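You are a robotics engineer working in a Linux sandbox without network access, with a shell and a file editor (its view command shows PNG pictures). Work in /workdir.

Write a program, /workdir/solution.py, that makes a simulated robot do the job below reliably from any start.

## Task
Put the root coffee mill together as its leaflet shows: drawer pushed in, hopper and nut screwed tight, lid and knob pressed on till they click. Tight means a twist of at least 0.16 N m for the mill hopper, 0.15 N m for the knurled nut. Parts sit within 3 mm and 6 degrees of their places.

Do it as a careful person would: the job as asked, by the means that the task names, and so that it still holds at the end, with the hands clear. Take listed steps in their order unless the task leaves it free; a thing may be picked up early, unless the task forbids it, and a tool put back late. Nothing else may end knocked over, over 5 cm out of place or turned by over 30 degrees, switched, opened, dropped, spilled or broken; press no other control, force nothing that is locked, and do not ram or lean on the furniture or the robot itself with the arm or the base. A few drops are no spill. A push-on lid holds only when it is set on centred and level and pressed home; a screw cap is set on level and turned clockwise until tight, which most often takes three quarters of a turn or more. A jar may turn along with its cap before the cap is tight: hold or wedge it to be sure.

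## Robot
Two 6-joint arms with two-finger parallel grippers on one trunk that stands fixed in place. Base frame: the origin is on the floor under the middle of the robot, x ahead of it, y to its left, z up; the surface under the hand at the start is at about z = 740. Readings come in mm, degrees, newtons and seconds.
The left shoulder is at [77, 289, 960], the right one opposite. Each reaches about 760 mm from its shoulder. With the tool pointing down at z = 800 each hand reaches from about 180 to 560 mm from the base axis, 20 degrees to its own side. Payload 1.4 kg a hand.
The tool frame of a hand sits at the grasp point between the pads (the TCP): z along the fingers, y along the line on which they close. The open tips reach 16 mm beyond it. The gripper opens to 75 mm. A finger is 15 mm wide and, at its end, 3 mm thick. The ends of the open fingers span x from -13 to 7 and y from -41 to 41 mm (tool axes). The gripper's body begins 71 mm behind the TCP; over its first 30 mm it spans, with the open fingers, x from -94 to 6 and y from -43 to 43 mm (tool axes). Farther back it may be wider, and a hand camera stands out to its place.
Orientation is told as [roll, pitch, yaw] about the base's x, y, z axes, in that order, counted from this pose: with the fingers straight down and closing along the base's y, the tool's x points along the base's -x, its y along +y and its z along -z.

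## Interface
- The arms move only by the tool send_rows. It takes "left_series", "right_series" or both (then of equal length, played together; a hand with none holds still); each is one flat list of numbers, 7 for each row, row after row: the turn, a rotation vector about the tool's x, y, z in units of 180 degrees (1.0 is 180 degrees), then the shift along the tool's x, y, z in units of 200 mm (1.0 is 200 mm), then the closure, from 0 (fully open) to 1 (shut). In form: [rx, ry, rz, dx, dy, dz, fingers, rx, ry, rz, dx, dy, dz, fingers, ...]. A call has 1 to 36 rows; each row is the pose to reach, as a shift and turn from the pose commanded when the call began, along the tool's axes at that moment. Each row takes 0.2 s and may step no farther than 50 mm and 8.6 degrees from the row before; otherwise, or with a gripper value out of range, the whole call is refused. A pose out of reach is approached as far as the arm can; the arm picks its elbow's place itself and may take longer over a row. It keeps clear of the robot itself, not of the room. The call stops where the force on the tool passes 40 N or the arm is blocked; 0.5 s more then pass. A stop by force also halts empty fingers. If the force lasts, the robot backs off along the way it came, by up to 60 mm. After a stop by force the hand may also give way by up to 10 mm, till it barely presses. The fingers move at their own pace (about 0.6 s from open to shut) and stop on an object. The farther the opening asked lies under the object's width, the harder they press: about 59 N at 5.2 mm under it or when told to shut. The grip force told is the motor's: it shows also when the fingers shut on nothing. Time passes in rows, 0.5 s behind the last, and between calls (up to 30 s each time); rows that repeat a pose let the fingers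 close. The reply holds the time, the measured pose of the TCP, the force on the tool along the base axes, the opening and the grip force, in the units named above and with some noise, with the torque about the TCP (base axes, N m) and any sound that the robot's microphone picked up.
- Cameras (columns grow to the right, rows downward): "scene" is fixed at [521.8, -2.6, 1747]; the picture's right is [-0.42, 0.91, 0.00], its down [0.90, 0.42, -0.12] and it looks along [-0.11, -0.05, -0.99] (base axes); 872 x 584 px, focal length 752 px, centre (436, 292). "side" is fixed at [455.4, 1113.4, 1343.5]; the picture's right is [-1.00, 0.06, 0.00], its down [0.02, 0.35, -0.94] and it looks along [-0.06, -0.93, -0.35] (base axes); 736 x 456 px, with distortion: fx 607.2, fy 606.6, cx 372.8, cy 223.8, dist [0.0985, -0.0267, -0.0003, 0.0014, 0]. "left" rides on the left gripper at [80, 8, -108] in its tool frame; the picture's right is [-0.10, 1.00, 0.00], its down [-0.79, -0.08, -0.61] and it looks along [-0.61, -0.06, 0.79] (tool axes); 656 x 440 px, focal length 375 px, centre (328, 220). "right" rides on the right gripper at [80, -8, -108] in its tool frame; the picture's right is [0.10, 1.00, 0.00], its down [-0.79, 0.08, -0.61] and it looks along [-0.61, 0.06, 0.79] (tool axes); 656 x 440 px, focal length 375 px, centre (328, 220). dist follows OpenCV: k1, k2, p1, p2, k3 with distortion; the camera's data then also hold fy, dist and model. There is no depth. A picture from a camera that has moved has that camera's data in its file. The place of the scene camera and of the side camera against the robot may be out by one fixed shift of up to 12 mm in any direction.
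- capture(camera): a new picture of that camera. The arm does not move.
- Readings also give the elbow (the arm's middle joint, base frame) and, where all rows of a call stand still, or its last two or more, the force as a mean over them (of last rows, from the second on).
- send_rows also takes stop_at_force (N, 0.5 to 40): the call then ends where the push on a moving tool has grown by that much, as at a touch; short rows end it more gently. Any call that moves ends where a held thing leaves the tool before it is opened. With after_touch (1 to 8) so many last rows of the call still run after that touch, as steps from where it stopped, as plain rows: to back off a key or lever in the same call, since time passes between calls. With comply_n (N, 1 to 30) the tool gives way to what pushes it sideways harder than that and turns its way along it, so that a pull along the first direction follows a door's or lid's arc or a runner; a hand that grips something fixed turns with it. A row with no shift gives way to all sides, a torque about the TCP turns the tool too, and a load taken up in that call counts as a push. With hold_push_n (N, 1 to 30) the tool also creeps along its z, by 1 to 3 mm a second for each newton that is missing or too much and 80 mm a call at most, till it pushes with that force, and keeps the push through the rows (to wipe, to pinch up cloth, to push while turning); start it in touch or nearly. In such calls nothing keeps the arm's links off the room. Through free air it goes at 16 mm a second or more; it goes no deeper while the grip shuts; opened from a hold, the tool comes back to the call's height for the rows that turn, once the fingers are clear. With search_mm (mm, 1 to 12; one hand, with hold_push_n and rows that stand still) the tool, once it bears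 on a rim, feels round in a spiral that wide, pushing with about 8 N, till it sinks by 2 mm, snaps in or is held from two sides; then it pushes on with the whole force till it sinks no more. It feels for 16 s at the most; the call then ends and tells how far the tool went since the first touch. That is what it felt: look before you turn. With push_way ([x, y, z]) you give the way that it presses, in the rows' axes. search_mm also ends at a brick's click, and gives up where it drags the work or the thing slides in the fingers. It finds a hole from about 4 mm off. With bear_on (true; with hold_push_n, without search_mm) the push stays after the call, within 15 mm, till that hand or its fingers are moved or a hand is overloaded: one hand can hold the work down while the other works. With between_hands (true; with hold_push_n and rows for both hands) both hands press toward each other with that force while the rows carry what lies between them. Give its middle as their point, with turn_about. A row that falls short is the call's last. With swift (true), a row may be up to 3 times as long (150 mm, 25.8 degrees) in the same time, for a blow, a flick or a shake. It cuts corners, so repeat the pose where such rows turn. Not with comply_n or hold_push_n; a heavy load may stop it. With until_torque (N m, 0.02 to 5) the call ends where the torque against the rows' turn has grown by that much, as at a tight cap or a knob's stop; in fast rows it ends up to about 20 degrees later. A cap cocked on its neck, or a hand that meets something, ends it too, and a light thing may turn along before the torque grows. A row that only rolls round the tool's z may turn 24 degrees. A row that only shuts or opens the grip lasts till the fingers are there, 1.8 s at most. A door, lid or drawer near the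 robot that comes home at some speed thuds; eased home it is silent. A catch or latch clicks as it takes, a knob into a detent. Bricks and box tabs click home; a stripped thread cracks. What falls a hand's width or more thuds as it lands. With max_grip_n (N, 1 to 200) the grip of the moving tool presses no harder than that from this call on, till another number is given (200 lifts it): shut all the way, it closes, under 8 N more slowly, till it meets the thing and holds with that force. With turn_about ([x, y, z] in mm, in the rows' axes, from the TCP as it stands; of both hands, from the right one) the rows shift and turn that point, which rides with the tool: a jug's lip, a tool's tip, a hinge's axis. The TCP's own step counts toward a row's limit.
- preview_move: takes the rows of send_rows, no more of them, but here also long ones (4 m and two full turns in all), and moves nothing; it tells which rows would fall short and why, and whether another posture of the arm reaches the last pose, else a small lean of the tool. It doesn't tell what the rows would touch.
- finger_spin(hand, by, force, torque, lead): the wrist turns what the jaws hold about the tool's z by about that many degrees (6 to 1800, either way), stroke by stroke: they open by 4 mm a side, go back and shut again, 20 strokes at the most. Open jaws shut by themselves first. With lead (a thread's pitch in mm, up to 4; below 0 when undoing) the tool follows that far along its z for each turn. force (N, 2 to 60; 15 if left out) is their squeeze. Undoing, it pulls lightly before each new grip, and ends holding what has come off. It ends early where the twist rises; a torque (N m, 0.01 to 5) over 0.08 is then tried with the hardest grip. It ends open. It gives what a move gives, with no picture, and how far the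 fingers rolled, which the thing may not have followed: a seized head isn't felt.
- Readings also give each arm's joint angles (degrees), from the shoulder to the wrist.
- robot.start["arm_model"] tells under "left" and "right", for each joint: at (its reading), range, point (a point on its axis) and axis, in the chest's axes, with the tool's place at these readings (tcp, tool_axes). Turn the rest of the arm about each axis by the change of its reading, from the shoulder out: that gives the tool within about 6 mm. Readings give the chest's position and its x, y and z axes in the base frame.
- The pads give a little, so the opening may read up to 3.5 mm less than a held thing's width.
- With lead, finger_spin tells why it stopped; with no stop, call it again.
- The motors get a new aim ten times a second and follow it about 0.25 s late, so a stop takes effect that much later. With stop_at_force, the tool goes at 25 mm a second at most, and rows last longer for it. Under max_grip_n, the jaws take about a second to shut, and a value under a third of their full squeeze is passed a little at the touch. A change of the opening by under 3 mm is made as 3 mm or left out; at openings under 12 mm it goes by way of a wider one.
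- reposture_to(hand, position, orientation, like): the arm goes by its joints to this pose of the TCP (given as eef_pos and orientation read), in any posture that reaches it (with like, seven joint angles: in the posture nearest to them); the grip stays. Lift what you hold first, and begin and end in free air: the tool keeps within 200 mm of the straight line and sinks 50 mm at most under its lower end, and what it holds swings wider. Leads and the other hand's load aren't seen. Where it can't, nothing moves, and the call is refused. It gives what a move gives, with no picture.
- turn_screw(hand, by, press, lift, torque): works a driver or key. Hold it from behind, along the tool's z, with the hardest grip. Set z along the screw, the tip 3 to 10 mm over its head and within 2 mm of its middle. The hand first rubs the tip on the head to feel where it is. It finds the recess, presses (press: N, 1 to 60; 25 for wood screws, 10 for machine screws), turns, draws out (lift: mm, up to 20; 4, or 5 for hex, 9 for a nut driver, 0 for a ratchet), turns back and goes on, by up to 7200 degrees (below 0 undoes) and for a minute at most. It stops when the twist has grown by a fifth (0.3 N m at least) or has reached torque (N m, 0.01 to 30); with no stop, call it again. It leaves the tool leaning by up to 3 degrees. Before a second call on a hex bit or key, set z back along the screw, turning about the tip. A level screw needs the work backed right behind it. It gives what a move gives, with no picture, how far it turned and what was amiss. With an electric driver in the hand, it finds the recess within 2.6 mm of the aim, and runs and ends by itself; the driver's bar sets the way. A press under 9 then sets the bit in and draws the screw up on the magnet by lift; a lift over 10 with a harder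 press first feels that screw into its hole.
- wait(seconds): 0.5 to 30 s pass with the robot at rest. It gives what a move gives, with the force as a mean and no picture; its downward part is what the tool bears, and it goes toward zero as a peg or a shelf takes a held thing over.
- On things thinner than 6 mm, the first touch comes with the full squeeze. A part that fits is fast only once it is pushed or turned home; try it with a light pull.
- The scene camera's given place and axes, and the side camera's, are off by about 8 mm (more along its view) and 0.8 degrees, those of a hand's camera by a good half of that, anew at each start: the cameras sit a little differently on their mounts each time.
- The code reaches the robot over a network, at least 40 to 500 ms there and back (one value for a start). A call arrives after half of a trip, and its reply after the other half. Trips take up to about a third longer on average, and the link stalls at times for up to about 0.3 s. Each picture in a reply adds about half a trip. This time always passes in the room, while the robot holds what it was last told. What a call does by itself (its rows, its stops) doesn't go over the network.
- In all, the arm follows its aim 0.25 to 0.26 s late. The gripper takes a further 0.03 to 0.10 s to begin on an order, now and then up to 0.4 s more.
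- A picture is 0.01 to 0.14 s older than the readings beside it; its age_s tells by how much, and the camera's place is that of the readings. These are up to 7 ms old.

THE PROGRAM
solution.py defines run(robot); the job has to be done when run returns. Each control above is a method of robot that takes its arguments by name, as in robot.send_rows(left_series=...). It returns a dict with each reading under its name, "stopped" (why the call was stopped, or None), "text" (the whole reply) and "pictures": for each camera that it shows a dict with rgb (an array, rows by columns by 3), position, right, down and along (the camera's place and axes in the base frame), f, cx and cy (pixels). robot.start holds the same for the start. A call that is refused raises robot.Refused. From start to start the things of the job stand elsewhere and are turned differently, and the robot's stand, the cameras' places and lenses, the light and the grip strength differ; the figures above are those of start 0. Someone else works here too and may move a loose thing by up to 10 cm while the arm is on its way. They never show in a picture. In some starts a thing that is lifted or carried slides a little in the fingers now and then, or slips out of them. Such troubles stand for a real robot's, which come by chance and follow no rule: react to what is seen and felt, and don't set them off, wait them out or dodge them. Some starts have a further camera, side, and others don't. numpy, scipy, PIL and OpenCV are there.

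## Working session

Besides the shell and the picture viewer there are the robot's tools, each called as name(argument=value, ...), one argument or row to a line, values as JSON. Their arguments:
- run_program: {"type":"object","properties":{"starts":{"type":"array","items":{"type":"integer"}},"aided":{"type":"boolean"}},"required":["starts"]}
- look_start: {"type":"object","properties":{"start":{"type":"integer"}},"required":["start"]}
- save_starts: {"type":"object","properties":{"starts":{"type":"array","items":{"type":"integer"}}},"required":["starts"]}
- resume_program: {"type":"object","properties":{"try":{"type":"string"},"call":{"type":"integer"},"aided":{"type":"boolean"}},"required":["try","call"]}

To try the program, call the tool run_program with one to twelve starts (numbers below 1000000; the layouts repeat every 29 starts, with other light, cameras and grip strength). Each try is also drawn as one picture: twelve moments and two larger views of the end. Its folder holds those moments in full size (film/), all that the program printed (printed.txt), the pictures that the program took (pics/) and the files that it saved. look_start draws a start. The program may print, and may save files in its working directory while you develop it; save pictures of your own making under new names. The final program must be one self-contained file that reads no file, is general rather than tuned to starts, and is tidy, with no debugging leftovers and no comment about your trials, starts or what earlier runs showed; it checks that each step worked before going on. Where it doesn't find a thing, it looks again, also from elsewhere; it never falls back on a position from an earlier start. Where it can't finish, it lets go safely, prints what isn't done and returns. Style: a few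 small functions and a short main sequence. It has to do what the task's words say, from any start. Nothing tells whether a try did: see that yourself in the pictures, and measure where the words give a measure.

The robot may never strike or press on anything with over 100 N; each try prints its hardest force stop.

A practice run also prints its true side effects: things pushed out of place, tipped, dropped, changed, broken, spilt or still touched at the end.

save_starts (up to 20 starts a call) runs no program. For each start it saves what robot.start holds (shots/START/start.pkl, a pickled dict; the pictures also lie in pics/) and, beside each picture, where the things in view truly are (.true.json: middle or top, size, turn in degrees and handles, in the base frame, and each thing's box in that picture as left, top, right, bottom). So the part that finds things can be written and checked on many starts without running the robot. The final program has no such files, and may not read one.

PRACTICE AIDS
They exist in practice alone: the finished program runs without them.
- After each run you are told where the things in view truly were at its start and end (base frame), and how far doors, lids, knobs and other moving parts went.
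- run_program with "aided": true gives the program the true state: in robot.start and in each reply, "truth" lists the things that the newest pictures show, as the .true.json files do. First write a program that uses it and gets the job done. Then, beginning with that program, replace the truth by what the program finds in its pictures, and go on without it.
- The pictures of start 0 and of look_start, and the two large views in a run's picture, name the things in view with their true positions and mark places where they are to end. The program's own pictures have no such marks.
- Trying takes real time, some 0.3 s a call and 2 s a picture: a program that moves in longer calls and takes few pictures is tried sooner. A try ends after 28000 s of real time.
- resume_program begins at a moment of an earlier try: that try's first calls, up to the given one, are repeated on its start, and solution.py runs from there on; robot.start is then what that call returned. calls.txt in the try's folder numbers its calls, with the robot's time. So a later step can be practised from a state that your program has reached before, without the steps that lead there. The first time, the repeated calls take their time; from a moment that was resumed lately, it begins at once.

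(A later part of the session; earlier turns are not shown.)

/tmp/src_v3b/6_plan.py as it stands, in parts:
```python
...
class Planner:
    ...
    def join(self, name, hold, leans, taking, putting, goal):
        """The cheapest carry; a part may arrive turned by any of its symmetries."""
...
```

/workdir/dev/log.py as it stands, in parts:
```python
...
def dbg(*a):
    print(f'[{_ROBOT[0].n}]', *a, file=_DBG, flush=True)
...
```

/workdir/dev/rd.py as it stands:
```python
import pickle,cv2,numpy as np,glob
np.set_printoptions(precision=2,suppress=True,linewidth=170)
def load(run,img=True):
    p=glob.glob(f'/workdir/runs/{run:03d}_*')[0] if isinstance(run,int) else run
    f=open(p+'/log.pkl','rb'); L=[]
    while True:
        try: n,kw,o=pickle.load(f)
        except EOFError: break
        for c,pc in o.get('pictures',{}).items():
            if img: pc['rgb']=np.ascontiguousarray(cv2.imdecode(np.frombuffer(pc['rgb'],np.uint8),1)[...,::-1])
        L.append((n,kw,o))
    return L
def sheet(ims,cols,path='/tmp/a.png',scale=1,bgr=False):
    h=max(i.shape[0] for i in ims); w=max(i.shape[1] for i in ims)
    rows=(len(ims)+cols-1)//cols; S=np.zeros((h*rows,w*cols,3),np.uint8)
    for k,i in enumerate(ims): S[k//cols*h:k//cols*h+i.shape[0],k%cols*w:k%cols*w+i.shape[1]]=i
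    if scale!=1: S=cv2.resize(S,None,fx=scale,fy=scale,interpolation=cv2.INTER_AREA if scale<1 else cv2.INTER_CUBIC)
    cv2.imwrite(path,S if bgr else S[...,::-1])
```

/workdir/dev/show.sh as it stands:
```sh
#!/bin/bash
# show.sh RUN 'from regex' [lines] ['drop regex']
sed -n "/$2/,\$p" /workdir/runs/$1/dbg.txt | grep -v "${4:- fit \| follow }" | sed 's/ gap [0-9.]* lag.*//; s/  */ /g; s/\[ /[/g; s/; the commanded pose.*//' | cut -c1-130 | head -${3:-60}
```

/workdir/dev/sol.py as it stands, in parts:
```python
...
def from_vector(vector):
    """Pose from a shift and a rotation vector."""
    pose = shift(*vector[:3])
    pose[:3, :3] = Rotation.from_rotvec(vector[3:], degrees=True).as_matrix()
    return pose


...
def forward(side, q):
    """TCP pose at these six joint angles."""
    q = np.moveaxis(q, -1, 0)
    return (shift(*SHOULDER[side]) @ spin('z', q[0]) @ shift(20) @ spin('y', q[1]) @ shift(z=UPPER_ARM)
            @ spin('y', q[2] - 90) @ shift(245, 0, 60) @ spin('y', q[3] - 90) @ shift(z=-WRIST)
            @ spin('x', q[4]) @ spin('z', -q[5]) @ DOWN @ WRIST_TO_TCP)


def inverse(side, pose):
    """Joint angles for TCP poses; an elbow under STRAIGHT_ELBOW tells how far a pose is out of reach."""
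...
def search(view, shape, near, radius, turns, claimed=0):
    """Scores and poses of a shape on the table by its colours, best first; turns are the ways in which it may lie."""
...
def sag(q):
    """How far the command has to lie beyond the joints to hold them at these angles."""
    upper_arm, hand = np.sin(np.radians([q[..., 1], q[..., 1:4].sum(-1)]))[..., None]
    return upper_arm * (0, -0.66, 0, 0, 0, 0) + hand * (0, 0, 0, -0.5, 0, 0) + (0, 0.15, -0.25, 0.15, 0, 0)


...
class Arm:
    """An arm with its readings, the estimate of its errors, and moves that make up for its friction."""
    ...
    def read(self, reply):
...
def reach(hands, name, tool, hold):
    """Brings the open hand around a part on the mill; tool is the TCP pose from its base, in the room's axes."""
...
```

```bash
cd /workdir/dev; cat > nut.py <<'E'
import sys,re,glob
for r in sys.argv[2:]:
    T=open(f'/workdir/runs/{r}/dbg.txt').read()
    name=sys.argv[1]
    m=re.search(rf'STEP screw_{name}.*?(STEP|END)',T,re.S)
    if not m: continue
    out=[]
    for l in m.group(0).split('\n'):
        if ' tighten ' in l: out.append('\n  '+l.split('tighten')[1])
        elif 'TWIST' in l:
            v=re.search(r'T \[(.*?)\]',l).group(1).split()[-1].rstrip('.'); g=re.search(r'guard \[(.*?)\]',l)
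            g=max((abs(float(x)) for x in g.group(1).split())) if g else 0
            out.append(('S' if 'True' in l else 't')+v+(f'g{g:.0f}' if g>1 else ''))
        elif 'PULL' in l: out.append(str(round(100*float(l.split()[2]))))
        elif 'SEEN' in l:
            z=re.search(r'\[.*?\].*?\[(.*?)\]',l); out.append('z'+(f'{float(z.group(1).split()[-1])%10:.1f}' if z else '?'))
        elif 'TROUBLE' in l: out.append('\n  !'+l[:45])
    print(r,' '.join(out)[:1300])
E
python3 nut.py nut 037_start{5,10,17,19,18,26,8,14}
```

```text
037_start5 t13 
   right 30 105 8.5 z7.2 z7.3 t4 z7.1 t11 z6.8 t11 z6.1 t8 z6.1 t8 z5.9 t9 z5.8 t7 z5.9 t9 z5.8 t8 z5.7 
  ![426] TROUBLE the fingers missed the nut 
   right 15 105 9.6 z6.6 z6.1 t9 z6.0 t9 z5.8 t9 z5.5 t12g1 z5.1 t8g1 z4.7 t7g1 z4.3 S-5 z4.6 t10 z4.6 t11g2 z4.3 t11g2 z3.9 t3g2 z3.8 t5g2 z3.4 t8g2 z3.6 t12g2 z3.0 
  ![536] TROUBLE the fingers missed the nut 
  ![539] TROUBLE the right arm did not arrive: o 
  ![543] TROUBLE the right arm did not arrive: o 
  ![547] TROUBLE the right arm did not arrive: o 
   right 23 75 9.5 z3.0 z2.7 t7 z2.9 t13 z2.6 t12 z2.5 t12 z2.3 t20 z2.2 S-11g3 z2.2 12 16 17 15 16 16 22 13 24 21 22 24 24 28 23 26 18 23 27 25 27 z2.3 S-11g5 z2.3 15 19 19 25 24 27 33 27 34 34 36 35 32 6 7 12 8 14 7 14 14 z2.2 t8g5 z1.9 t11g5 z1.6 t7g5 z1.8 t8g5 z2.1 S-8g7 z2.3 10 16 10 13 13 11 11 9 15 7 15 11 15 9 12 10 9 10 10 12 12 z2.2 t5g7 z2.0 t7g7 z1.7 t7g7 z1.8 t10g7 z2.2 t4g7 z2.2 t8g7 z2.1 t11g7 z1.7 t12g7 z1.6 t9g7 z1.8 t9g7 z2.1 t9g7 z2.2 t8g7 z1.8 t9g7 z1.6 t8g7 z1.8 t7g7 z2.3 t8g7 z2.3 t10g7 z1.6 t10g7 z1.4 t12g7 z1.8 t8g7 z2.0 t5g7 z2.2 t8g7 z1.7 t11g7 z1.4 t8g7 z1.7 t9g7 z2.1 t9g7 z2.1 t9g7 z1.7 t7g7 z1.5 t6g7 z1.7 t10g7 z2.2 t7g7 z2.2 t6g7 z1.7 t6g7 z1.4 
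  ![879] TROUBLE the nut does not screw down 
   right 45 90 9.6 z0.9 z1.2 t2 z1.5 S-1g3 z1.6 19 27
037_start10 t7 
   left 15 75 8.5 z6.4 z6.3 t12 z6.3 t5 z6.1 t9 z6.0 t7 z6.1 t9 z5.8 t7 z5.7 t11 z5.7 t10 z5.6 t11 z5.4 t7 z5.0 t11 z4.9 t7 z4.7 t5 z4.3 t9 z4.0 t8 z3.9 t9 z3.6 t6 z3.8 t10 z3.5 t8 z3.2 t8 z3.1 t8 z2.9 t16 z2.6 t10 z2.5 t9 z2.4 t6 z2.1 t9 z1.9 t10 z1.8 t8 z1.6 t7 z1.3 t9 z1.4 t9 z1.1 t20g1 z0.8 S-7g2 z0.8 15 14 12 18 11 17 16 17 20 19 21 22 23 24 21 23 23 28 25 28 27 z0.7 S-9g4 z0.7 10 18 17 19 17 11 20 26 29 31 33 30 32 33 36 33 35 38 36 36 38 z0.8 S-7g7 z0.6 14 15 22 18 21 25 26 27 25 24 18 11 24 31 31 34 31 32 34 33 30 z1.1 t11g7 z1.0 t9g7 z1.1 t8g7 z1.0 t4g7 z0.6 S-10g8 z? 
  ![622] TROUBLE the nut is not seen 
   left 30 90 8.6 z0.4 z0.6 t5 z0.8 t6 z1.1 t6 z0.9 S-11g3 z0.8 21 28 28 29 35 37 33 40 32 28 24 19 22 32 35 39 39 36 40 40 43 z0.9
037_start17 t8 
   left 8 120 6.8 z6.8 z7.0 t5 z7.1 t8 z6.9 t6 z5.8 t8 z5.6 t9 z5.4 t9 z5.2 t8 z4.7 t8 z4.5 t10 z4.2 t8 z4.1 t10 z3.6 t9 z3.3 t9 z3.0 t10 z2.9 t9 z2.5 t7 z2.3 t7 z2.0 t10 z1.6 t7 z1.3 t8 z1.1 S-4g3 z1.0 10 13 19 12 17 15 20 20 18 16 17 20 19 21 24 22 24 22 25 20 25 z0.9 S-7g5 z1.2 13 16 16 19 19 5 10 11 14 5 9 8 8 6 8 10 10 8 11 7 6 z1.6 t8g5 z1.5 t7g5 z0.8 t12g6 z1.4 t10g5 z1.6 t11g5 z0.6 t11g6 z1.2 
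  ![578] TROUBLE the nut does not screw down 
   left 8 105 7.3 z1.2 z? t17 z? 
  ![604] TROUBLE the nut is not seen 
   left 8 105 7.8 z2.1 z2.1 t9 z1.7 S-8g2 z1.6 14 16 20 21 25 26 29 30 29 32 35 34 36 38 34 37 40 43 z1.8
037_start19 t7 
   left 23 75 9.6 z6.3 z6.4 t5 z6.4 t9 z6.5 t4 z6.3 t11 z6.4 t11 z6.3 t5 z6.0 t10 z6.0 t8 z5.6 t12 z5.2 t10 z5.1 t10 z5.0 t10 z4.8 t4 z4.6 t7 z4.4 t12 z4.1 t13 z4.0 t11 z3.8 t10 z3.6 t7 z3.6 t11 z3.2 t13 z3.0 t8 z3.0 t9 z2.8 t7 z2.5 t9 z2.3 t10 z2.0 t12 z1.8 t8 z2.0 t10 z1.7 t10 z1.6 t5 z1.5 t10 z1.4 t7 z1.2 t6 z1.1 t5 z1.0 S4g4 z0.5 10 10 15 12 15 16 19 14 18 18 20 19 20 21 22 19 22 23 25 21 26 z0.5 S-9g6 z0.5 10 15 8 9 9 12 17 14 13 12 14 16 16 21 22 28 25 25 28 29 20 z1.0 t6g6 z0.8 t6g6 z1.3 t9g6 z1.3 t7g6 z0.9 t6g6 z0.5 t10g7 z0.5 t8g6 z0.8 t12g6 z1.4 t7g6 z1.3 
  ![702] TROUBLE the nut does not screw down 
   left 23 75 10.2 z1.3 z1.3 t8 z0.9 S-7g2 z0.5 10 8 18 22 21 25 29 28 35 34 36 34 34 32 39 32 38 35 39 39 34 z0.6 S-5g4 z0.5 21 20 18 24 23 23 27 28 24 25 30 28 28 29 5 5 10 9 7 11 9 z0.6 t10g5 z0.6 t4g5 z1.0 t8g5 z1.2 t10g5 z0.7 t8g4 z0.2 t8g5 z0.3 t10g5 z0.4 t3g5 z1.0 t6g5 z1.0 t7g5 z0.4 t14g5 z0.1 t9g5 z0.2 t8g5 z0.4 t5g5 z1.1 t8g5 z1.1 t7g5 z0.8 t6g4 z0.2 S-5g6 z0.2 15 15 17 20 19 10 6 8 7 11 10 10 14 11 7 14 9 12 10 12 11 z0.4 t7g6 z0.5 t7g6 z0.9 t4g6 z0.9 t7g6 z0.8 t8g6 z0.1 t9g6 z0.1 t6g6 z0.4 t8g6 z0.9 t5g6 z1.0 t8g6 z0.6 t10g6 z9.9 t6g6 z0.2 t5g6 z0.3 t7g6 z0.9 t7g6 z1.0 t9g6 z0.6 t10g6 z0.1 t3g6 z0.2 t6g6 z0.3 t6g6 z0.7 t9g6 z0.8 t10g6 z0.4 t9g6 z0.0 t6g6 z0
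037_start18 t9 
   right 30 90 8.9 z6.8 z6.7 t6 z7.1 t5 z7.0 t7 z6.8 t8 z6.7 t10 z6.5 t11 z6.2 t6 z6.0 t8 z5.8 t14 z5.5 t3 z5.0 t11 z5.0 t12 z4.7 t11 z4.4 t9 z4.2 t14 z4.0 t11 z3.8 t12 z3.4 t5 z3.2 t9 z2.9 t10 z2.8 t9 z2.8 t8 z2.4 t11 z2.0 t10 z2.0 S3g2 z1.8 24 28 30 37 37 37 42 42 37 36 36 25 21 11 19 29 36 37 41 45 z1.1
037_start26 t7 
   right 30 105 8.1 z7.5 z7.2 t6 z6.9 t9 z6.5 t10 z6.4 t6 z6.1 t11 z6.3 t10 z6.0 t7 z5.9 t6 z5.7 t11 z5.5 t10 z5.3 t12 z4.9 t14 z4.7 t10 z4.3 t12 z4.0 t15 z3.8 t16 z3.6 t12 z3.2 t11 z2.9 t12 z2.6 t12 z2.3 t13 z2.1 t10 z1.9 t10 z1.7 S-7g3 z1.5 14 17 10 14 16 19 14 18 17 24 24 23 24 22 25 28 27 29 25 30 27 z1.4 S-9g5 z1.4 21 33 36 39 32 28 26 21 19 25 28 33 38 38 45 z1.8
037_start8 t8 
   right 38 90 9.5 z9.6 z7.3 t4 z6.8 t7 z6.7 t12 z6.5 t8 z6.4 t13 z6.2 t8 z5.7 t12 z5.5 t10 z5.5 t10 z4.9 t7 z4.9 t11 z4.6 t10 z4.4 t4 z4.1 t10 z3.8 t6 z3.6 t9 z3.3 t13 z3.0 t13 z2.8 t3 z2.5 t14 z2.3 t11 z2.2 t10 z2.0 t9 z1.6 t6 z1.5 S-12g2 z1.2 22 25 16 22 27 31 33 37 40 42 51 z1.1
037_start14 t11 
   right 38 75 10.4 z7.2 z7.1 t5 z6.9 t4 z6.8 t8 z6.7 t7 z6.5 t2 z6.1 t2 z6.0 t11 z6.0 t8 z5.8 t10 z5.7 t12 z5.6 t10 z5.6 t4 z5.4 t4 z5.4 t8 z5.3 t6 z5.0 t8 z4.9 t13 z4.6 t3 z4.4 t11 z4.2 t13 z4.1 t10 z3.8 t10 z3.6 t13 z3.4 t13 z3.2 t9 z3.0 t6 z2.8 t11 z2.8 t8 z2.5 t10 z2.4 t4 z2.2 t10 z2.0 t9 z1.7 S-8g3 z1.6 17 16 17 20 19 23 24 23 26 24 23 23 25 30 27 28 30 29 31 30 33 z1.5 S-7g6 z1.6 23 28 36 37 43 z1.6
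```

```bash
cd /workdir/dev; python3 nut.py hopper 037_start{5,10,17,19,18,26,8,14}; python3 - <<'E'
import sys,re; sys.path.insert(0,'/workdir/dev')
import rd, numpy as np
ims=[]
for r,ks in (('037_start5',(426,536)),('037_start10',(622,)),('037_start17',(604,))):
    L=rd.load('/workdir/runs/'+r,True)
    for k in ks:
        print(r,k,[ (L[j][2]['left_finger_gap'],L[j][2]['right_finger_gap']) for j in range(k-2,k+1)])
        j=k
        while not L[j][2]['pictures']: j-=1
        ims.append(list(L[j][2]['pictures'].values())[0]['rgb'])
rd.sheet(ims,2)
E
```

```text
037_start5 t13 
   right 23 120 4.7 z6.0 z5.5 t11 z4.7 t12 z4.1 t7 z3.5 t9 z2.8 t11 z2.2 t9 z1.5 t10 z0.7 S-12 z0.3 54 z0.1
037_start10 t16 
   left 8 120 4.0 z4.9 z4.9 t7 z4.4 t10 z3.7 t3 z3.1 t7 z2.4 t7 z1.8 t8 z1.1 t7 z0.3 S-6 z9.9 7 41 64 z9.8
037_start17 t7 
   left 0 120 4.0 z5.4 z5.3 t9 z4.7 t10 z3.9 t14 z3.3 t10 z2.7 t7 z2.1 t8 z1.3 t6 z0.9 S-3 z0.2 30 20 50 z0.1
037_start19 t12 
   left 15 120 4.6 z4.9 z5.3 t11 z4.7 t9 z4.1 t12 z3.2 t12 z2.7 t11 z2.0 t4 z1.4 t11 z0.6 S-35 z0.0 41 32 18 38 59 z0.0
037_start18 
  ![202] TROUBLE the right hand is held up 
  ![216] TROUBLE the right arm did not arrive: o t13 
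   right 23 120 4.8 z5.4 z5.3 t10 z4.6 t9 z3.8 t11 z3.6 t10 z2.7 t6 z1.8 t9 z1.2 t9 z0.6 S-6 z9.5 48 z0.2
037_start26 t16 
   right 15 120 4.5 z5.1 z5.0 t10 z4.5 t6 z3.8 t12 z3.2 t11 z2.5 t9 z1.8 t8 z1.2 t11 z0.4 S-18 z9.9 37 33 12 26 51 z9.5
037_start8 S-13 
   right 30 120 5.3 z5.1 z5.1 t13 z4.6 t14 z3.9 t11 z3.4 t12 z2.8 t14 z2.1 t15 z1.4 t11 z0.7 t12 z0.1 S-11 z9.9 15 35 46 z0.1
037_start14 t13 
   right 30 105 5.9 z5.4 z5.3 t14 z4.8 t10 z4.2 t17 z3.6 t15 z3.1 t12 z2.6 t11 z1.9 t13 z1.4 t9 z0.8 S13 z0.1 54 z0.2
037_start5 426 [(0.0, 39.2), (0.0, 39.2), (0.0, 0.0)]Traceback (most recent call last):
  File "<stdin>", line 7, in <module>
KeyError: 'left_finger_gap'
```

View /tmp/a.png

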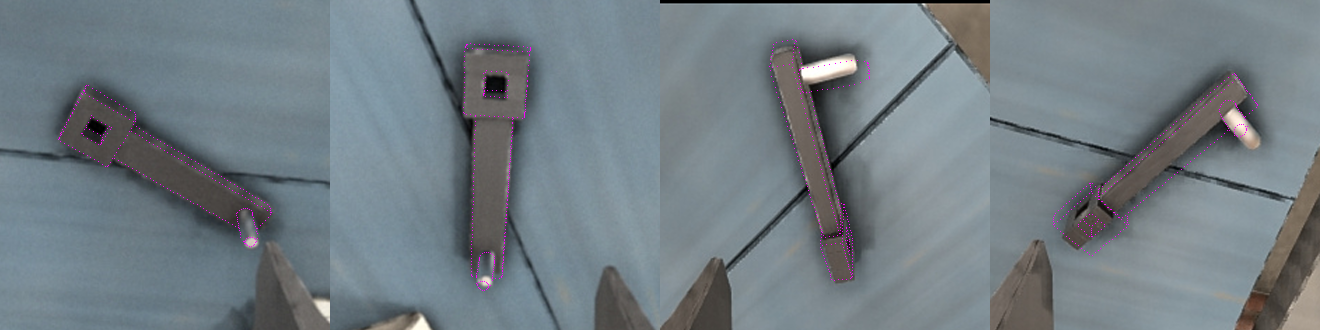

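```bash
cd /workdir/dev; python3 - <<'E'
import sys,re; sys.path.insert(0,'/workdir/dev')
import rd, numpy as np
ims=[]
for r,ks in (('037_start5',(426,536)),('037_start10',(622,)),('037_start17',(604,))):
    L=rd.load('/workdir/runs/'+r,True)
    for k in ks:
        print(r,k,[ (L[j][2].get('left_finger_gap'),L[j][2].get('right_finger_gap'),L[j][2].get('right_eef_pos'),L[j][2].get('right_orientation')) for j in range(k-6,k+1) if L[j][0]!='capture'])
        j=k
        while not L[j][2]['pictures'] or L[j][0]!='capture': j-=1
        ims.append(list(L[j][2]['pictures'].values())[0]['rgb'])
rd.sheet(ims,2)
E
./show.sh 037_start5 '^.418. ' 14 xxx
```

```text
037_start5 426 [(0.0, 23.2, [524.1, -138.5, 933.1], [1.0, -33.0, -14.8]), (0.0, 39.2, [525.5, -138.8, 935.8], [1.0, -33.5, -15.2]), (0.0, 39.2, [530.5, -145.4, 932.3], [-4.0, -28.2, 92.4]), (0.0, 39.2, [528.8, -145.3, 924.9], [-2.9, -28.1, 92.1]), (0.0, 39.2, [530.7, -145.3, 931.7], [-4.2, -28.3, 92.6]), (0.0, 0.0, [530.1, -148.9, 939.3], [-4.2, -28.0, 92.2])]
037_start5 536 [(0.0, 38.9, [530.3, -141.5, 928.0], [-3.5, -14.5, 76.3]), (0.0, 23.8, [530.6, -141.7, 929.6], [-3.7, -14.6, 76.3]), (0.0, 23.8, [528.6, -140.2, 929.6], [1.1, -18.4, -29.3]), (0.0, 38.6, [528.5, -140.8, 930.3], [1.2, -18.5, -29.9]), (0.0, 38.6, [529.7, -142.2, 929.1], [-3.9, -14.6, 76.0]), (0.0, 0.0, [529.7, -142.4, 939.5], [-4.5, -15.1, 76.1])]
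037_start10 622 [(23.9, 0.0, [379.7, 281.3, 930.4], [12.6, -87.5, 73.2]), (23.2, 0.0, [367.1, 286.5, 930.6], [15.2, -87.6, 72.9]), (39.1, 0.0, [366.8, 286.6, 930.5], [15.3, -87.6, 72.8]), (39.1, 0.0, [366.9, 286.6, 930.5], [15.3, -87.6, 72.7]), (39.1, 0.0, [367.2, 286.4, 930.5], [15.3, -87.6, 72.7])]
037_start17 604 [(39.2, 0.0, [400.4, 367.0, 925.5], [42.7, -85.4, 16.5]), (23.7, 0.0, [400.4, 367.0, 925.5], [42.7, -85.4, 16.5]), (23.7, 0.0, [400.4, 366.9, 925.5], [42.7, -85.4, 16.5]), (38.5, 0.0, [400.4, 366.9, 925.5], [42.7, -85.4, 16.5]), (38.5, 0.0, [400.4, 366.9, 925.5], [42.7, -85.4, 16.5])]
[418] fit mill s=0.59 n=573 d=[0.8 -1. -0. -0. -0.1 -0.2]
[418] fit nut s=0.58 n=140 d=[0. 0.1 -0.2 -0.4 0.1 0. ]
[418] SEEN nut [0. 0.7 165.8] [0.6 -0.4] yaw -164.1
[420] TWIST False T [9. -10. 8.] F [-7.4, -4.8, -3.4] lag [0.4 0.5 -0.6 0.6 -1.5 0.8] gap 23.2 guard [0. 0.2 0.1 -0.3 0.1 -0.4]
[422] follow r 107 miss [0.8 0.9 3.5] 
[423] fit mill s=0.57 n=542 d=[-0.5 0.5 0.1 -0.1 -0. 0. ]
[423] fit nut s=0.63 n=140 d=[0. 0.6 -0.3 -0.8 0.3 0. ]
[423] SEEN nut [0.1 0.6 165.7] [0.1 -0.4] yaw -164.1
[424] follow r 0 miss [-0.6 0.5 -3.7] 
[425] follow r 0 miss [1.2 -0. 2.8] 
[426] TROUBLE the fingers missed the nut
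[426] t=1256 recover
[428] follow r 12 miss [0.7 -1.1 2. ] 
[428] t=1262 survey
```

View /tmp/a.png

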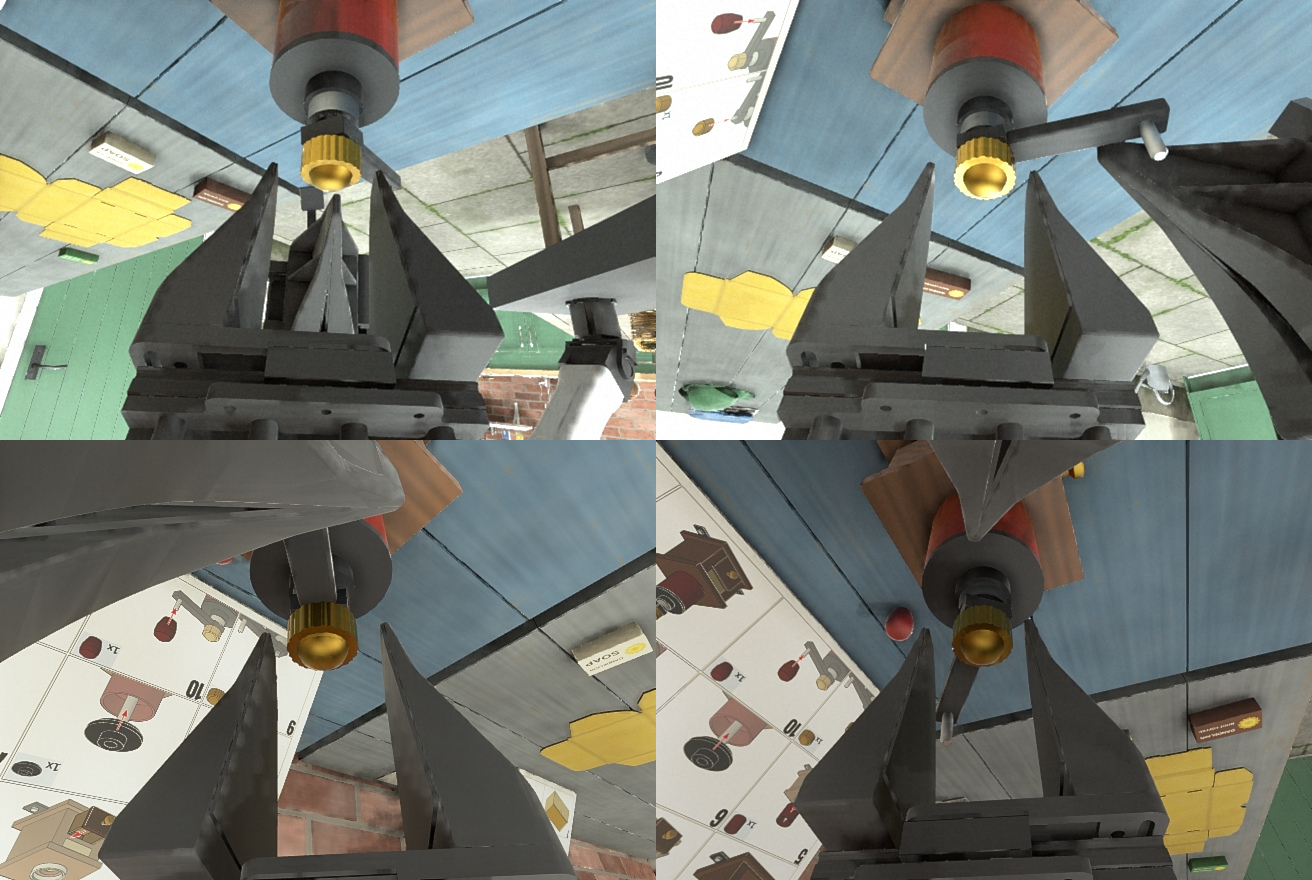

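```bash
cd /workdir/dev; ./show.sh 037_start10 '^.619. ' 8 xxx;  ./show.sh 037_start17 '^.595. ' 18 xxx; sed -n '/^def fit(/,/^def likeness/p' ../src/3_vision.py | head -120
```

```text
def fit(view, shape, guess, doubt, others=()):
    """Lays a shape's edges on the picture; doubt is the covariance of the guess in its own axes."""
    best = Fit(guess, np.zeros((6, 6)), 0.0, 0)
    prior = inv(doubt)
    edges = edges_in_view(view, shape, guess, others)
    for pose in (guess, rough_fit(view, edges, guess, doubt)) if len(edges) > 12 else ():
        for step, width in enumerate((5, 4, 4, 3, 3, 2, 2, 2, 2)):
            if step % 3 == 0:
                edges = edges_in_view(view, shape, pose, others)
            if len(edges) <= 12:
                break
            pixels, normals, follow = project_edges(view, edges, pose)
            distance, weight = nearest_edges(view, pixels, normals, width)
            rows = np.einsum('ni,nik->nk', normals, follow)
            certainty = rows.T @ (rows * weight[:, None])
            pull = rows.T @ (weight * distance) + prior @ to_vector(inv(pose) @ guess)
            pose = pose @ from_vector(np.linalg.solve(certainty + prior, pull))
        else:
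            best = max(best, Fit(pose, certainty, weight.mean(), len(edges)), key=lambda f: f.support)
    return best
```

```bash
cd /workdir/dev; grep -A9 -m1 '^\[621\]' ../runs/037_start10/dbg.txt | cut -c1-120;  grep -A17 -m1 '^\[59[4-7]\]' ../runs/037_start17/dbg.txt | cut -c1-120; python3 ov.py 037_start17 604 -z 2 2>&1 | tail -3
```

```text
[621]   follow l 63 miss [-0.9  0.5 -1.4] 
[622]   fit mill s=0.00 n=0 d=[0. 0. 0. 0. 0. 0.]
[622]   fit nut s=0.00 n=0 d=[ 0.  0.  0. -0. -0. -0.]
[622]    SEEN nut None
[622] TROUBLE the nut is not seen
[622] t=1638 recover
[624]   follow l 6 miss [-0.2  0.   0.3] 
[624] t=1643 survey
[625]   follow l 73 miss [-0.1 -1.  -0.4] 
[627]   follow r 129 miss [74.9 68.3  7.3] 
[594]   follow r 0 miss [ 1.  -0.2  1.3] 
[594] t=1748 tighten left 8 105 7.3
[594] t=1748 reach nut
[596]   follow l 55 miss [-2.9  1.4 -3.3] 
[597]   fit mill s=0.57 n=315 d=[ 0.9 -1.3  0.2 -0.  -0.  -0.2]
[597]   fit nut s=0.57 n=151 d=[-0.2 -0.1  0.1 -0.2  0.1 -0. ]
[597]    SEEN nut [  0.3   0.2 161.2] [ 0.8 -0.5] yaw 91.3
[598]   follow l 5 miss [ 0.  -0.2 -0.1] 
[599]   fit mill s=0.00 n=0 d=[0. 0. 0. 0. 0. 0.]
[599]   fit nut s=0.00 n=0 d=[0. 0. 0. 0. 0. 0.]
[599]    SEEN nut None
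[601]    TWIST False T [ 9. -1. 17.] F [-1.3, -0.4, -0.1] lag [-0.2 -0.   0.1 -0.1  0.1  1.1] gap 23.7 guard [-0.  -0.1 
[603]   follow l 99 miss [ 0.5 -2.   0.9] 
[604]   fit mill s=0.00 n=0 d=[0. 0. 0. 0. 0. 0.]
[604]   fit nut s=0.00 n=0 d=[0. 0. 0. 0. 0. 0.]
[604]    SEEN nut None
[604] TROUBLE the nut is not seen
[604] t=1777 recover
    im=cv2.imdecode(np.frombuffer(list(L[n][2]['pictures'].values())[0]['rgb'],np.uint8),1); h,w=im.shape[:2]
                                  ~~~~~~~~~~~~~~~~~~~~~~~~~~~~~~~~~~^^^
IndexError: list index out of range
```

```bash
cd /workdir/dev; cat > /tmp/a3.py <<'E'
import sys,re; sys.path.insert(0,'/workdir/dev')
import rd, numpy as np, types
from sol import *
np.set_printoptions(precision=1,suppress=True,linewidth=170)
def mine(o,side):
    a=Arm.__new__(Arm); a.side=side; a.clicks=0; a.read(o); return a.q
for r,ks in (('037_start21',(674,677,680)),('037_start13',(590,)),('037_start5',(539,540))):
  L=rd.load('/workdir/runs/'+r,False)
  for k in ks:
    j=k-1
    while 'right_joint angles' not in L[j][2]: j-=1
    o=L[j][2]; q=mine(o,'right'); print(r,k,'raw',np.delete(o['right_joint angles'],2),'mine',q, o['right_eef_pos'])
    rows=np.array(L[k][1]['right_series']).reshape(-1,7); P=forward('right',q+sag(q))
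    for w in rows[:10:2]: p=P@from_vector(np.r_[w[3:6]*200,w[:3]*180]); print('     ',inverse('right',p),p[:3,3])
    print('   ',re.search(r'out of reach[^\n]*',L[k][2]['text']).group(0)[45:])
E
python3 /tmp/a3.py
```

```text
037_start21 674 raw [ 26.4  49.9  38.1  76.1  85.4 -31.1] mine [ 26.4  49.9  38.1  76.1   4.6 -31.1] [507.2, -88.0, 955.5]
      [ 26.5  48.3  38.   77.1   4.6 -31.1] [503.4 -89.6 968.9]
      [ 26.6  41.9  39.   82.4   4.6 -30.9] [ 477.3 -101.1 1012.2]
      [ 26.5  34.5  39.   86.2   4.5 -30.6] [ 454.1 -113.4 1064.9]
      [ 18.4  31.   43.5  85.6   4.2 -28.1] [ 462.7 -174.9 1069.7]
      [ 10.   27.3  48.1  85.1   3.9 -25.5] [ 461.4 -237.1 1073.6]
    n: row 4 (row 4: joint 4 at its end (1 is at the shoulder); short by 22.0 mm and 0.0 degrees)
037_start21 677 raw [ 26.7  41.   38.2  77.6  85.5 -30.8] mine [ 26.7  41.   38.2  77.6   4.5 -30.8] [496.2, -91.6, 1027.0]
      [ 26.1  39.3  37.6  77.3   3.6 -31.6] [ 499.8  -98.4 1044.7]
      [ 26.9  46.   26.2  85.2   5.7 -30.4] [ 493.2  -86.7 1037.5]
      [ 26.   40.3  28.9  84.6   3.7 -31.7] [ 489.  -104.1 1071.5]
      [ 26.9  44.1  25.8  87.5   5.6 -30.3] [ 482.5  -91.7 1052.6]
      [ 26.1  40.4  28.1  85.4   3.8 -31.7] [ 487.1 -104.3 1073.2]
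    n: row 2 (row 2: joint 4 at its end (1 is at the shoulder); short by 9.0 mm and 2.0 degrees)
037_start21 680 raw [ 24.9  33.9  47.1  79.9  85.3 -32.4] mine [ 24.9  33.9  47.1  79.9   4.7 -32.4] [466.5, -121.8, 1036.0]
      [ 24.5  32.4  46.5  79.9   3.7 -33.1] [ 468.7 -128.3 1050.7]
      [ 25.4  39.2  34.8  88.1   5.7 -31.7] [ 464.2 -115.4 1048.3]
      [ 24.5  37.8  31.2  86.    3.7 -33.1] [ 482.1 -122.2 1078.2]
      [ 25.4  42.4  25.7  88.2   5.7 -31.7] [ 483.7 -106.  1065.1]
      [ 24.5  38.9  28.1  86.    3.8 -33.1] [ 487.9 -119.  1084.6]
    n: row 3 (row 3: joint 4 at its end (1 is at the shoulder); short by 8.0 mm and 2.0 degrees)
037_start13 590 raw [ 11.2  64.7  39.1  62.1  45.5 -66.9] mine [ 11.2  64.7  39.1  62.1  44.5 -66.9] [580.4, -107.5, 853.9]
      [ 11.1  63.   39.   63.3  44.5 -67. ] [ 579.5 -108.3  869.2]
      [ 10.8  57.4  38.7  69.7  44.6 -67.5] [ 564.7 -114.6  918.1]
      [ 10.1  50.7  38.   77.7  44.8 -68.4] [ 540.8 -124.7  974.2]
      [  9.1  43.3  38.8  84.6  45.  -69.8] [ 511.5 -138.  1026.8]
      [  5.6  37.   41.   86.6  43.7 -68.6] [ 499.2 -171.4 1061.6]
    n: row 10 (row 10: joint 4 at its end (1 is at the shoulder); short by 11.0 mm and 2.0 degrees)
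037_start5 539 raw [ 19.3  53.7  29.   82.6  80.  -55.3] mine [ 19.3  53.7  29.   82.6  10.  -55.3] [539.8, -139.4, 964.7]
      [ 19.3  51.8  29.5  83.2  10.  -55.3] [ 535.7 -140.6  977.9]
      [ 19.5  45.1  31.1  86.2   9.9 -55.1] [ 515.2 -146.4 1022.8]
      [ 18.3  38.8  31.5  85.7   9.8 -54.1] [ 509.8 -159.  1071.3]
      [ 11.1  35.1  36.2  85.3   9.1 -50. ] [ 508.2 -219.  1076. ]
      [  3.8  31.3  41.2  84.8   8.3 -45.7] [ 497.6 -278.3 1079.9]
    n: row 3 (row 3: joint 4 at its end (1 is at the shoulder); short by 31.0 mm and 1.0 degrees)
037_start5 540 raw [ 19.3  49.8  29.9  83.4  80.  -55.3] mine [ 19.3  49.8  29.9  83.4  10.  -55.3] [533.0, -141.6, 992.1]
      [ 19.3  49.5  29.7  83.4  10.  -55.3] [ 533.3 -141.5  996.3]
    n: row 1 (row 1: the arm can't take that pose from this posture; short by 0.0 mm and 4.0 degrees)
```

```bash
cd /workdir/dev; cat > /tmp/a4.py <<'E'
import sys,re; sys.path.insert(0,'/workdir/dev')
import rd, numpy as np, types
from sol import *
np.set_printoptions(precision=1,suppress=True,linewidth=170)
def mine(o,side):
    a=Arm.__new__(Arm); a.side=side; a.clicks=0; a.read(o); return a.q
L=rd.load('/workdir/runs/037_start21',False)
for k in range(641,682):
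    nm,kw,o=L[k]
    if nm!='send_rows': continue
    q=mine(o,'right')
    if k==641: P=forward('right',q+sag(q)); continue
    if 'right_series' in kw:
        w=np.array(kw['right_series']).reshape(-1,7); P=P@from_vector(np.r_[w[-1,3:6]*200,w[-1,:3]*180])
    if k>665: print(k,len(w),'q',q,'cmd',inverse('right',P),o['right_contact_force'],o['right_ft_torque'],o['t'])
print(L[674][2]['text'][:1500])
E
python3 /tmp/a4.py; sed -n '/^\[66[5-9]\]/,/^\[68[0-9]\]/p' ../runs/037_start21/dbg.txt | grep -v PULL | cut -c1-130
```

```text
666 1 q [23.9 46.8 51.1 69.4 -2.1 22.1] cmd [23.9 47.1 51.7 68.9 -1.7 24.7] [-5.1, -2.1, 1.6] [-0.01, 0.02, 0.09] 1970.4
667 1 q [23.8 46.9 50.9 69.7 -2.4 25.1] cmd [23.8 47.  51.9 68.9 -2.  27.4] [2.5, 0.4, 5.3] [-0.04, 0.04, 0.09] 1971.6
668 3 q [23.8 46.8 50.9 69.7 -2.5 25.3] cmd [23.9 46.3 50.3 69.9 -2.5 26.1] [1.1, -0.7, 0.8] [-0.02, 0.07, -0.03] 1973.0
669 2 q [23.8 46.7 50.9 69.8 -2.6 25.2] cmd [23.9 46.3 50.3 69.9 -2.5 26.1] [-0.6, 0.6, 0.4] [-0.04, 0.09, -0.1] 1974.3
670 22 q [ 26.5  46.2  50.   70.9   4.4 -31. ] cmd [ 26.4  45.9  49.7  70.8   4.4 -30. ] [-4.0, -2.2, -1.7] [0.02, -0.04, 0.04] 1979.5
672 2 q [ 26.4  46.2  50.   70.9   4.5 -31. ] cmd [ 26.4  45.9  49.7  70.8   4.4 -30. ] [-3.7, -1.8, -2.2] [0.01, -0.05, -0.02] 1982.1
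673 17 q [ 26.4  49.9  38.1  76.1   4.6 -31.1] cmd [ 26.4  48.4  37.9  79.9   4.5 -30. ] [9.6, 4.9, 0.8] [0.17, -0.31, 0.02] 1986.2
674 36 q [ 26.5  41.1  36.7  77.6   4.6 -31.1] cmd [-76.9  -7.5  85.9  87.7  -1.4  -1.2] [5.9, 2.0, 0.6] [0.52, -0.98, 0.02] 1987.8
675 2 q [ 26.4  40.9  37.9  77.4   4.7 -31.1] cmd [-76.9  -7.5  85.9  87.7  -1.4  -1.2] [-4.4, -1.9, -7.8] [0.48, -1.08, -0.03] 1989.2
676 10 q [ 26.7  41.   38.2  77.6   4.5 -30.8] cmd [-76.9  -7.5  85.9  87.7  -1.4  -1.2] [-3.1, -1.3, -7.1] [0.52, -1.03, 0.03] 1992.0
677 18 q [ 26.6  40.6  37.3  77.2   4.5 -30.8] cmd [-76.2  -5.4  75.1  95.8  -1.8  -0.6] [-7.8, -4.0, -10.8] [0.59, -1.15, -0.01] 1993.2
678 10 q [ 26.6  40.9  37.5  77.8   4.7 -31. ] cmd [-76.2  -5.4  75.1  95.8  -1.8  -0.6] [5.1, 1.7, 0.2] [0.48, -0.93, 0.02] 1996.0
679 16 q [ 24.9  33.9  47.1  79.9   4.7 -32.4] cmd [-77.   -8.8  76.4  97.   -2.5  -1.4] [-2.5, -1.2, -3.2] [0.15, -0.39, 0.04] 2000.0
680 19 q [ 24.9  35.1  41.1  78.8   4.6 -32.6] cmd [-78.2  -3.7  62.9 100.4  -5.   -3.3] [-9.8, -4.3, -10.9] [0.42, -0.94, 0.03] 2001.3
681 2 q [ 24.8  35.2  40.9  78.9   4.6 -32.6] cmd [-78.2  -3.7  62.9 100.4  -5.   -3.3] [-6.3, -3.1, -7.8] [0.39, -0.89, -0.03] 2002.8
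t: 1987.8
left_eef_pos: [464.6, -49.5, 911.4]
left_orientation: [9.6, -84.6, -22.5]
left_contact_force: [-0.6, 1.0, 0.4]
left_ft_torque: [-0.01, -0.03, 0.04]
left_finger_gap: 0.0
left_grip_force: 37.1
left_joint angles: [51.8, 34.6, 0.0, 120.9, -58.7, 128.7, 3.4]
left_elbow: [164.9, 166.0, 1176.9]
right_eef_pos: [499.5, -91.3, 1034.3]
right_orientation: [-9.5, -23.3, 60.5]
right_contact_force: [5.9, 2.0, 0.6]
right_ft_torque: [0.52, -0.98, 0.02]
right_finger_gap: 52.6
right_grip_force: 0.0
right_joint angles: [26.5, 41.1, 0.0, 36.7, 77.6, 85.4, -31.1]
right_elbow: [233.0, -214.1, 1158.8]
right hand out of reach, approached as far as the arm can: row 4 (row 4: joint 4 at its end (1 is at the shoulder); short by 22.0 mm and 0.0 degrees)
right joints allow a turn about the tool's z of: [10.0, -80.0]
chest position: [0.1, -0.1, 960.0]
chest axes: [[1.0, 0.0, 0.0001], [0.0, 1.0, 0.0], [-0.0001, 0.0, 1.0]]
[670]   follow r 56 miss [0.8 0.9 2.6] 
[671]   fit mill s=0.61 n=753 d=[-0.8 -0.5 -0.5 -0.1  0.1  0. ]
[671]   fit nut s=0.58 n=153 d=[ 1.1  0.4  0.6 -0.7  0.3 -0. ]
[671]    SEEN nut [  0.1   0.7 162.3] [-0.5 -0.7] yaw -119.2
[671] TROUBLE the nut does not screw down
[671] t=1980 recover
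[673]   follow r 11 miss [17.2  0.2 -7.9] 
[673] t=1986 survey
[674] EVENT {'reach': 'rm can: row 4 (row 4: joint 4 at its end (1 is at the shoulder); short by 22.0 mm and 0.0 degrees)\nright j
[674] TROUBLE the right arm did not arrive: out of reach
[674] t=1988 recover
[677] EVENT {'reach': 'rm can: row 2 (row 2: joint 4 at its end (1 is at the shoulder); short by 9.0 mm and 2.0 degrees)\nright jo
[677] TROUBLE the right arm did not arrive: out of reach
[679]   follow r 10 miss [-27.6  -0.9   3.1] 
[680] EVENT {'reach': 'rm can: row 3 (row 3: joint 4 at its end (1 is at the shoulder); short by 8.0 mm and 2.0 degrees)\nright jo
```

```bash
cd /workdir/runs/037_start21; ls film; tail -5 printed.txt; cd ../../dev; python3 - <<'E'
import sys,re,glob; sys.path.insert(0,'/workdir/dev')
import rd, numpy as np
np.set_printoptions(precision=1,suppress=True,linewidth=170)
for r in sorted(glob.glob('/workdir/runs/037_*')):
    L=rd.load(r,False)
    for s in ('left','right'):
        A=np.array([np.r_[np.delete(o[s+'_joint angles'],2),np.linalg.norm(o[s+'_ft_torque'][:2])] for n,k,o in L if s+'_series' in k])
        hi=A[A[:,3]>74]; hi=hi[np.argsort(-hi[:,6])][:2]
        print(r[-7:],s,'max q3',A[:,3].max(),*hi)
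E
```

```text
00_0s.png
01_69s.png
02_130s.png
03_205s.png
04_328s.png
05_488s.png
06_751s.png
07_992s.png
08_1226s.png
09_1397s.png
10_1719s.png
11_2099s.png
Trouble with the hands: the right arm did not arrive: out of reach
Trouble with the hands: the right arm did not arrive: out of reach
Trouble with the hands: the right arm did not arrive: out of reach
Trouble with the hands: the right arm did not arrive: out of reach
Not done: nut, knob, crank
start10 left max q3 80.3 [-75.  -10.6  95.4  79.8  89.9  -0.2   0.1] [ 1.8 49.9 56.1 77.  97.2 63.   0.1]
start10 right max q3 81.7 [-55.5   4.5  79.5  81.7  94.    7.9   0.1] [-51.2  -0.5  84.1  75.8  89.9  -0.4   0.1]
start11 left max q3 80.2 [-75.2 -10.6  96.1  79.3  89.1  -1.3   0.1] [-74.7 -10.1  95.1  80.1  90.3   0.    0.1]
start11 right max q3 80.5 [-74.6 -10.6  94.2  80.5  90.4   0.2   0. ] [-74.9 -10.1  94.9  80.   90.    0.1   0. ]
start13 left max q3 80.7 [ 68.2  40.9  60.9  77.5  90.2 -14.4   0.1] [-73.9  -8.2  93.2  78.9  88.4  -1.8   0.1]
start13 right max q3 87.5 [-74.6 -10.7  95.   80.   90.4   0.5   0.1] [-75.3  -8.5  95.3  79.7  89.7  -0.2   0.1]
start14 left max q3 80.2 [-74.4 -11.3  94.7  80.2  90.3   0.5   0.1] [-74.7 -11.4  95.2  80.   90.1   0.1   0.1]
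start14 right max q3 80.5 [-75.   -8.4  94.9  80.2  89.7  -0.3   0.1] [-75.  -10.8  94.9  79.9  90.5  -0.1   0.1]
start17 left max q3 80.1 [-20.2  28.1  75.4  75.8  97.6  64.9   0.1] [-15.5  28.6  69.8  79.7  87.3 -47.6   0.1]
start17 right max q3 80.5 [-59.   -2.2  89.1  78.3  92.5   7.6   0.1] [-67.3  -7.6  92.3  79.6  91.7   4.    0.1]
start18 left max q3 80.3 [-74.7 -11.2  95.5  79.6  89.9   0.4   0.1] [-74.6 -11.8  95.4  80.3  90.2   0.3   0.1]
start18 right max q3 81.8 [-74.7  -8.6  94.4  80.4  90.1   0.1   0.1] [-64.4  -2.6  86.7  75.4  93.7   1.9   0.1]
start19 left max q3 80.2 [-75.  -10.4  95.1  79.9  89.8  -0.2   0.1] [-4.  33.8 63.6 78.  90.  -0.5  0.1]
start19 right max q3 80.7 [-68.6  -7.6  92.3  79.8  91.6   3.1   0.1] [-59.4   1.6  82.7  80.7  93.2   6.2   0.1]
start21 left max q3 80.4 [-74.5 -11.2  94.6  80.3  90.    0.4   0.1] [-74.9 -10.9  94.7  80.   89.8   0.2   0.1]
start21 right max q3 84.4 [ 26.6  40.6  37.3  77.2  85.5 -30.8   1.3] [ 26.4  40.9  37.9  77.4  85.3 -31.1   1.2]
start26 left max q3 80.6 [-81.8 -17.4 101.9  77.9  86.2  -2.6   0.2] [-75.1 -10.9  95.4  79.7  89.7   0.    0.1]
start26 right max q3 80.6 [-75.   -8.5  94.6  80.2  89.7  -0.1   0.1] [-74.6  -8.5  94.5  80.4  90.2   0.2   0.1]
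_start5 left max q3 82.1 [-75.1  -7.8  92.8  80.6  90.4  -0.2   0.1] [-75.3  -7.7  93.   80.6  90.2  -0.5   0.1]
_start5 right max q3 88.0 [ 19.4  56.   24.7  81.6  79.9 -55.5   0.6] [ 19.5  46.3  26.4  82.3  80.1 -55.4   0.6]
_start7 left max q3 81.1 [-74.4 -11.7  94.9  80.3  90.4   0.4   0.1] [-75.1 -11.2  94.9  80.   89.5  -0.2   0.1]
_start7 right max q3 87.0 [-75.2  -8.6  95.4  79.9  89.6   0.2   0.1] [-74.7 -11.   94.4  80.4  90.3   0.1   0.1]
_start8 left max q3 81.6 [-75.  -11.4  95.4  79.7  89.7  -0.1   0.1] [-74.7 -11.2  94.7  80.4  90.1   0.1   0.1]
_start8 right max q3 80.4 [ 18.2  52.5  34.1  78.6  54.  -67.6   0.2] [-75.  -10.6  95.2  79.9  90.2  -0.1   0.1]
```

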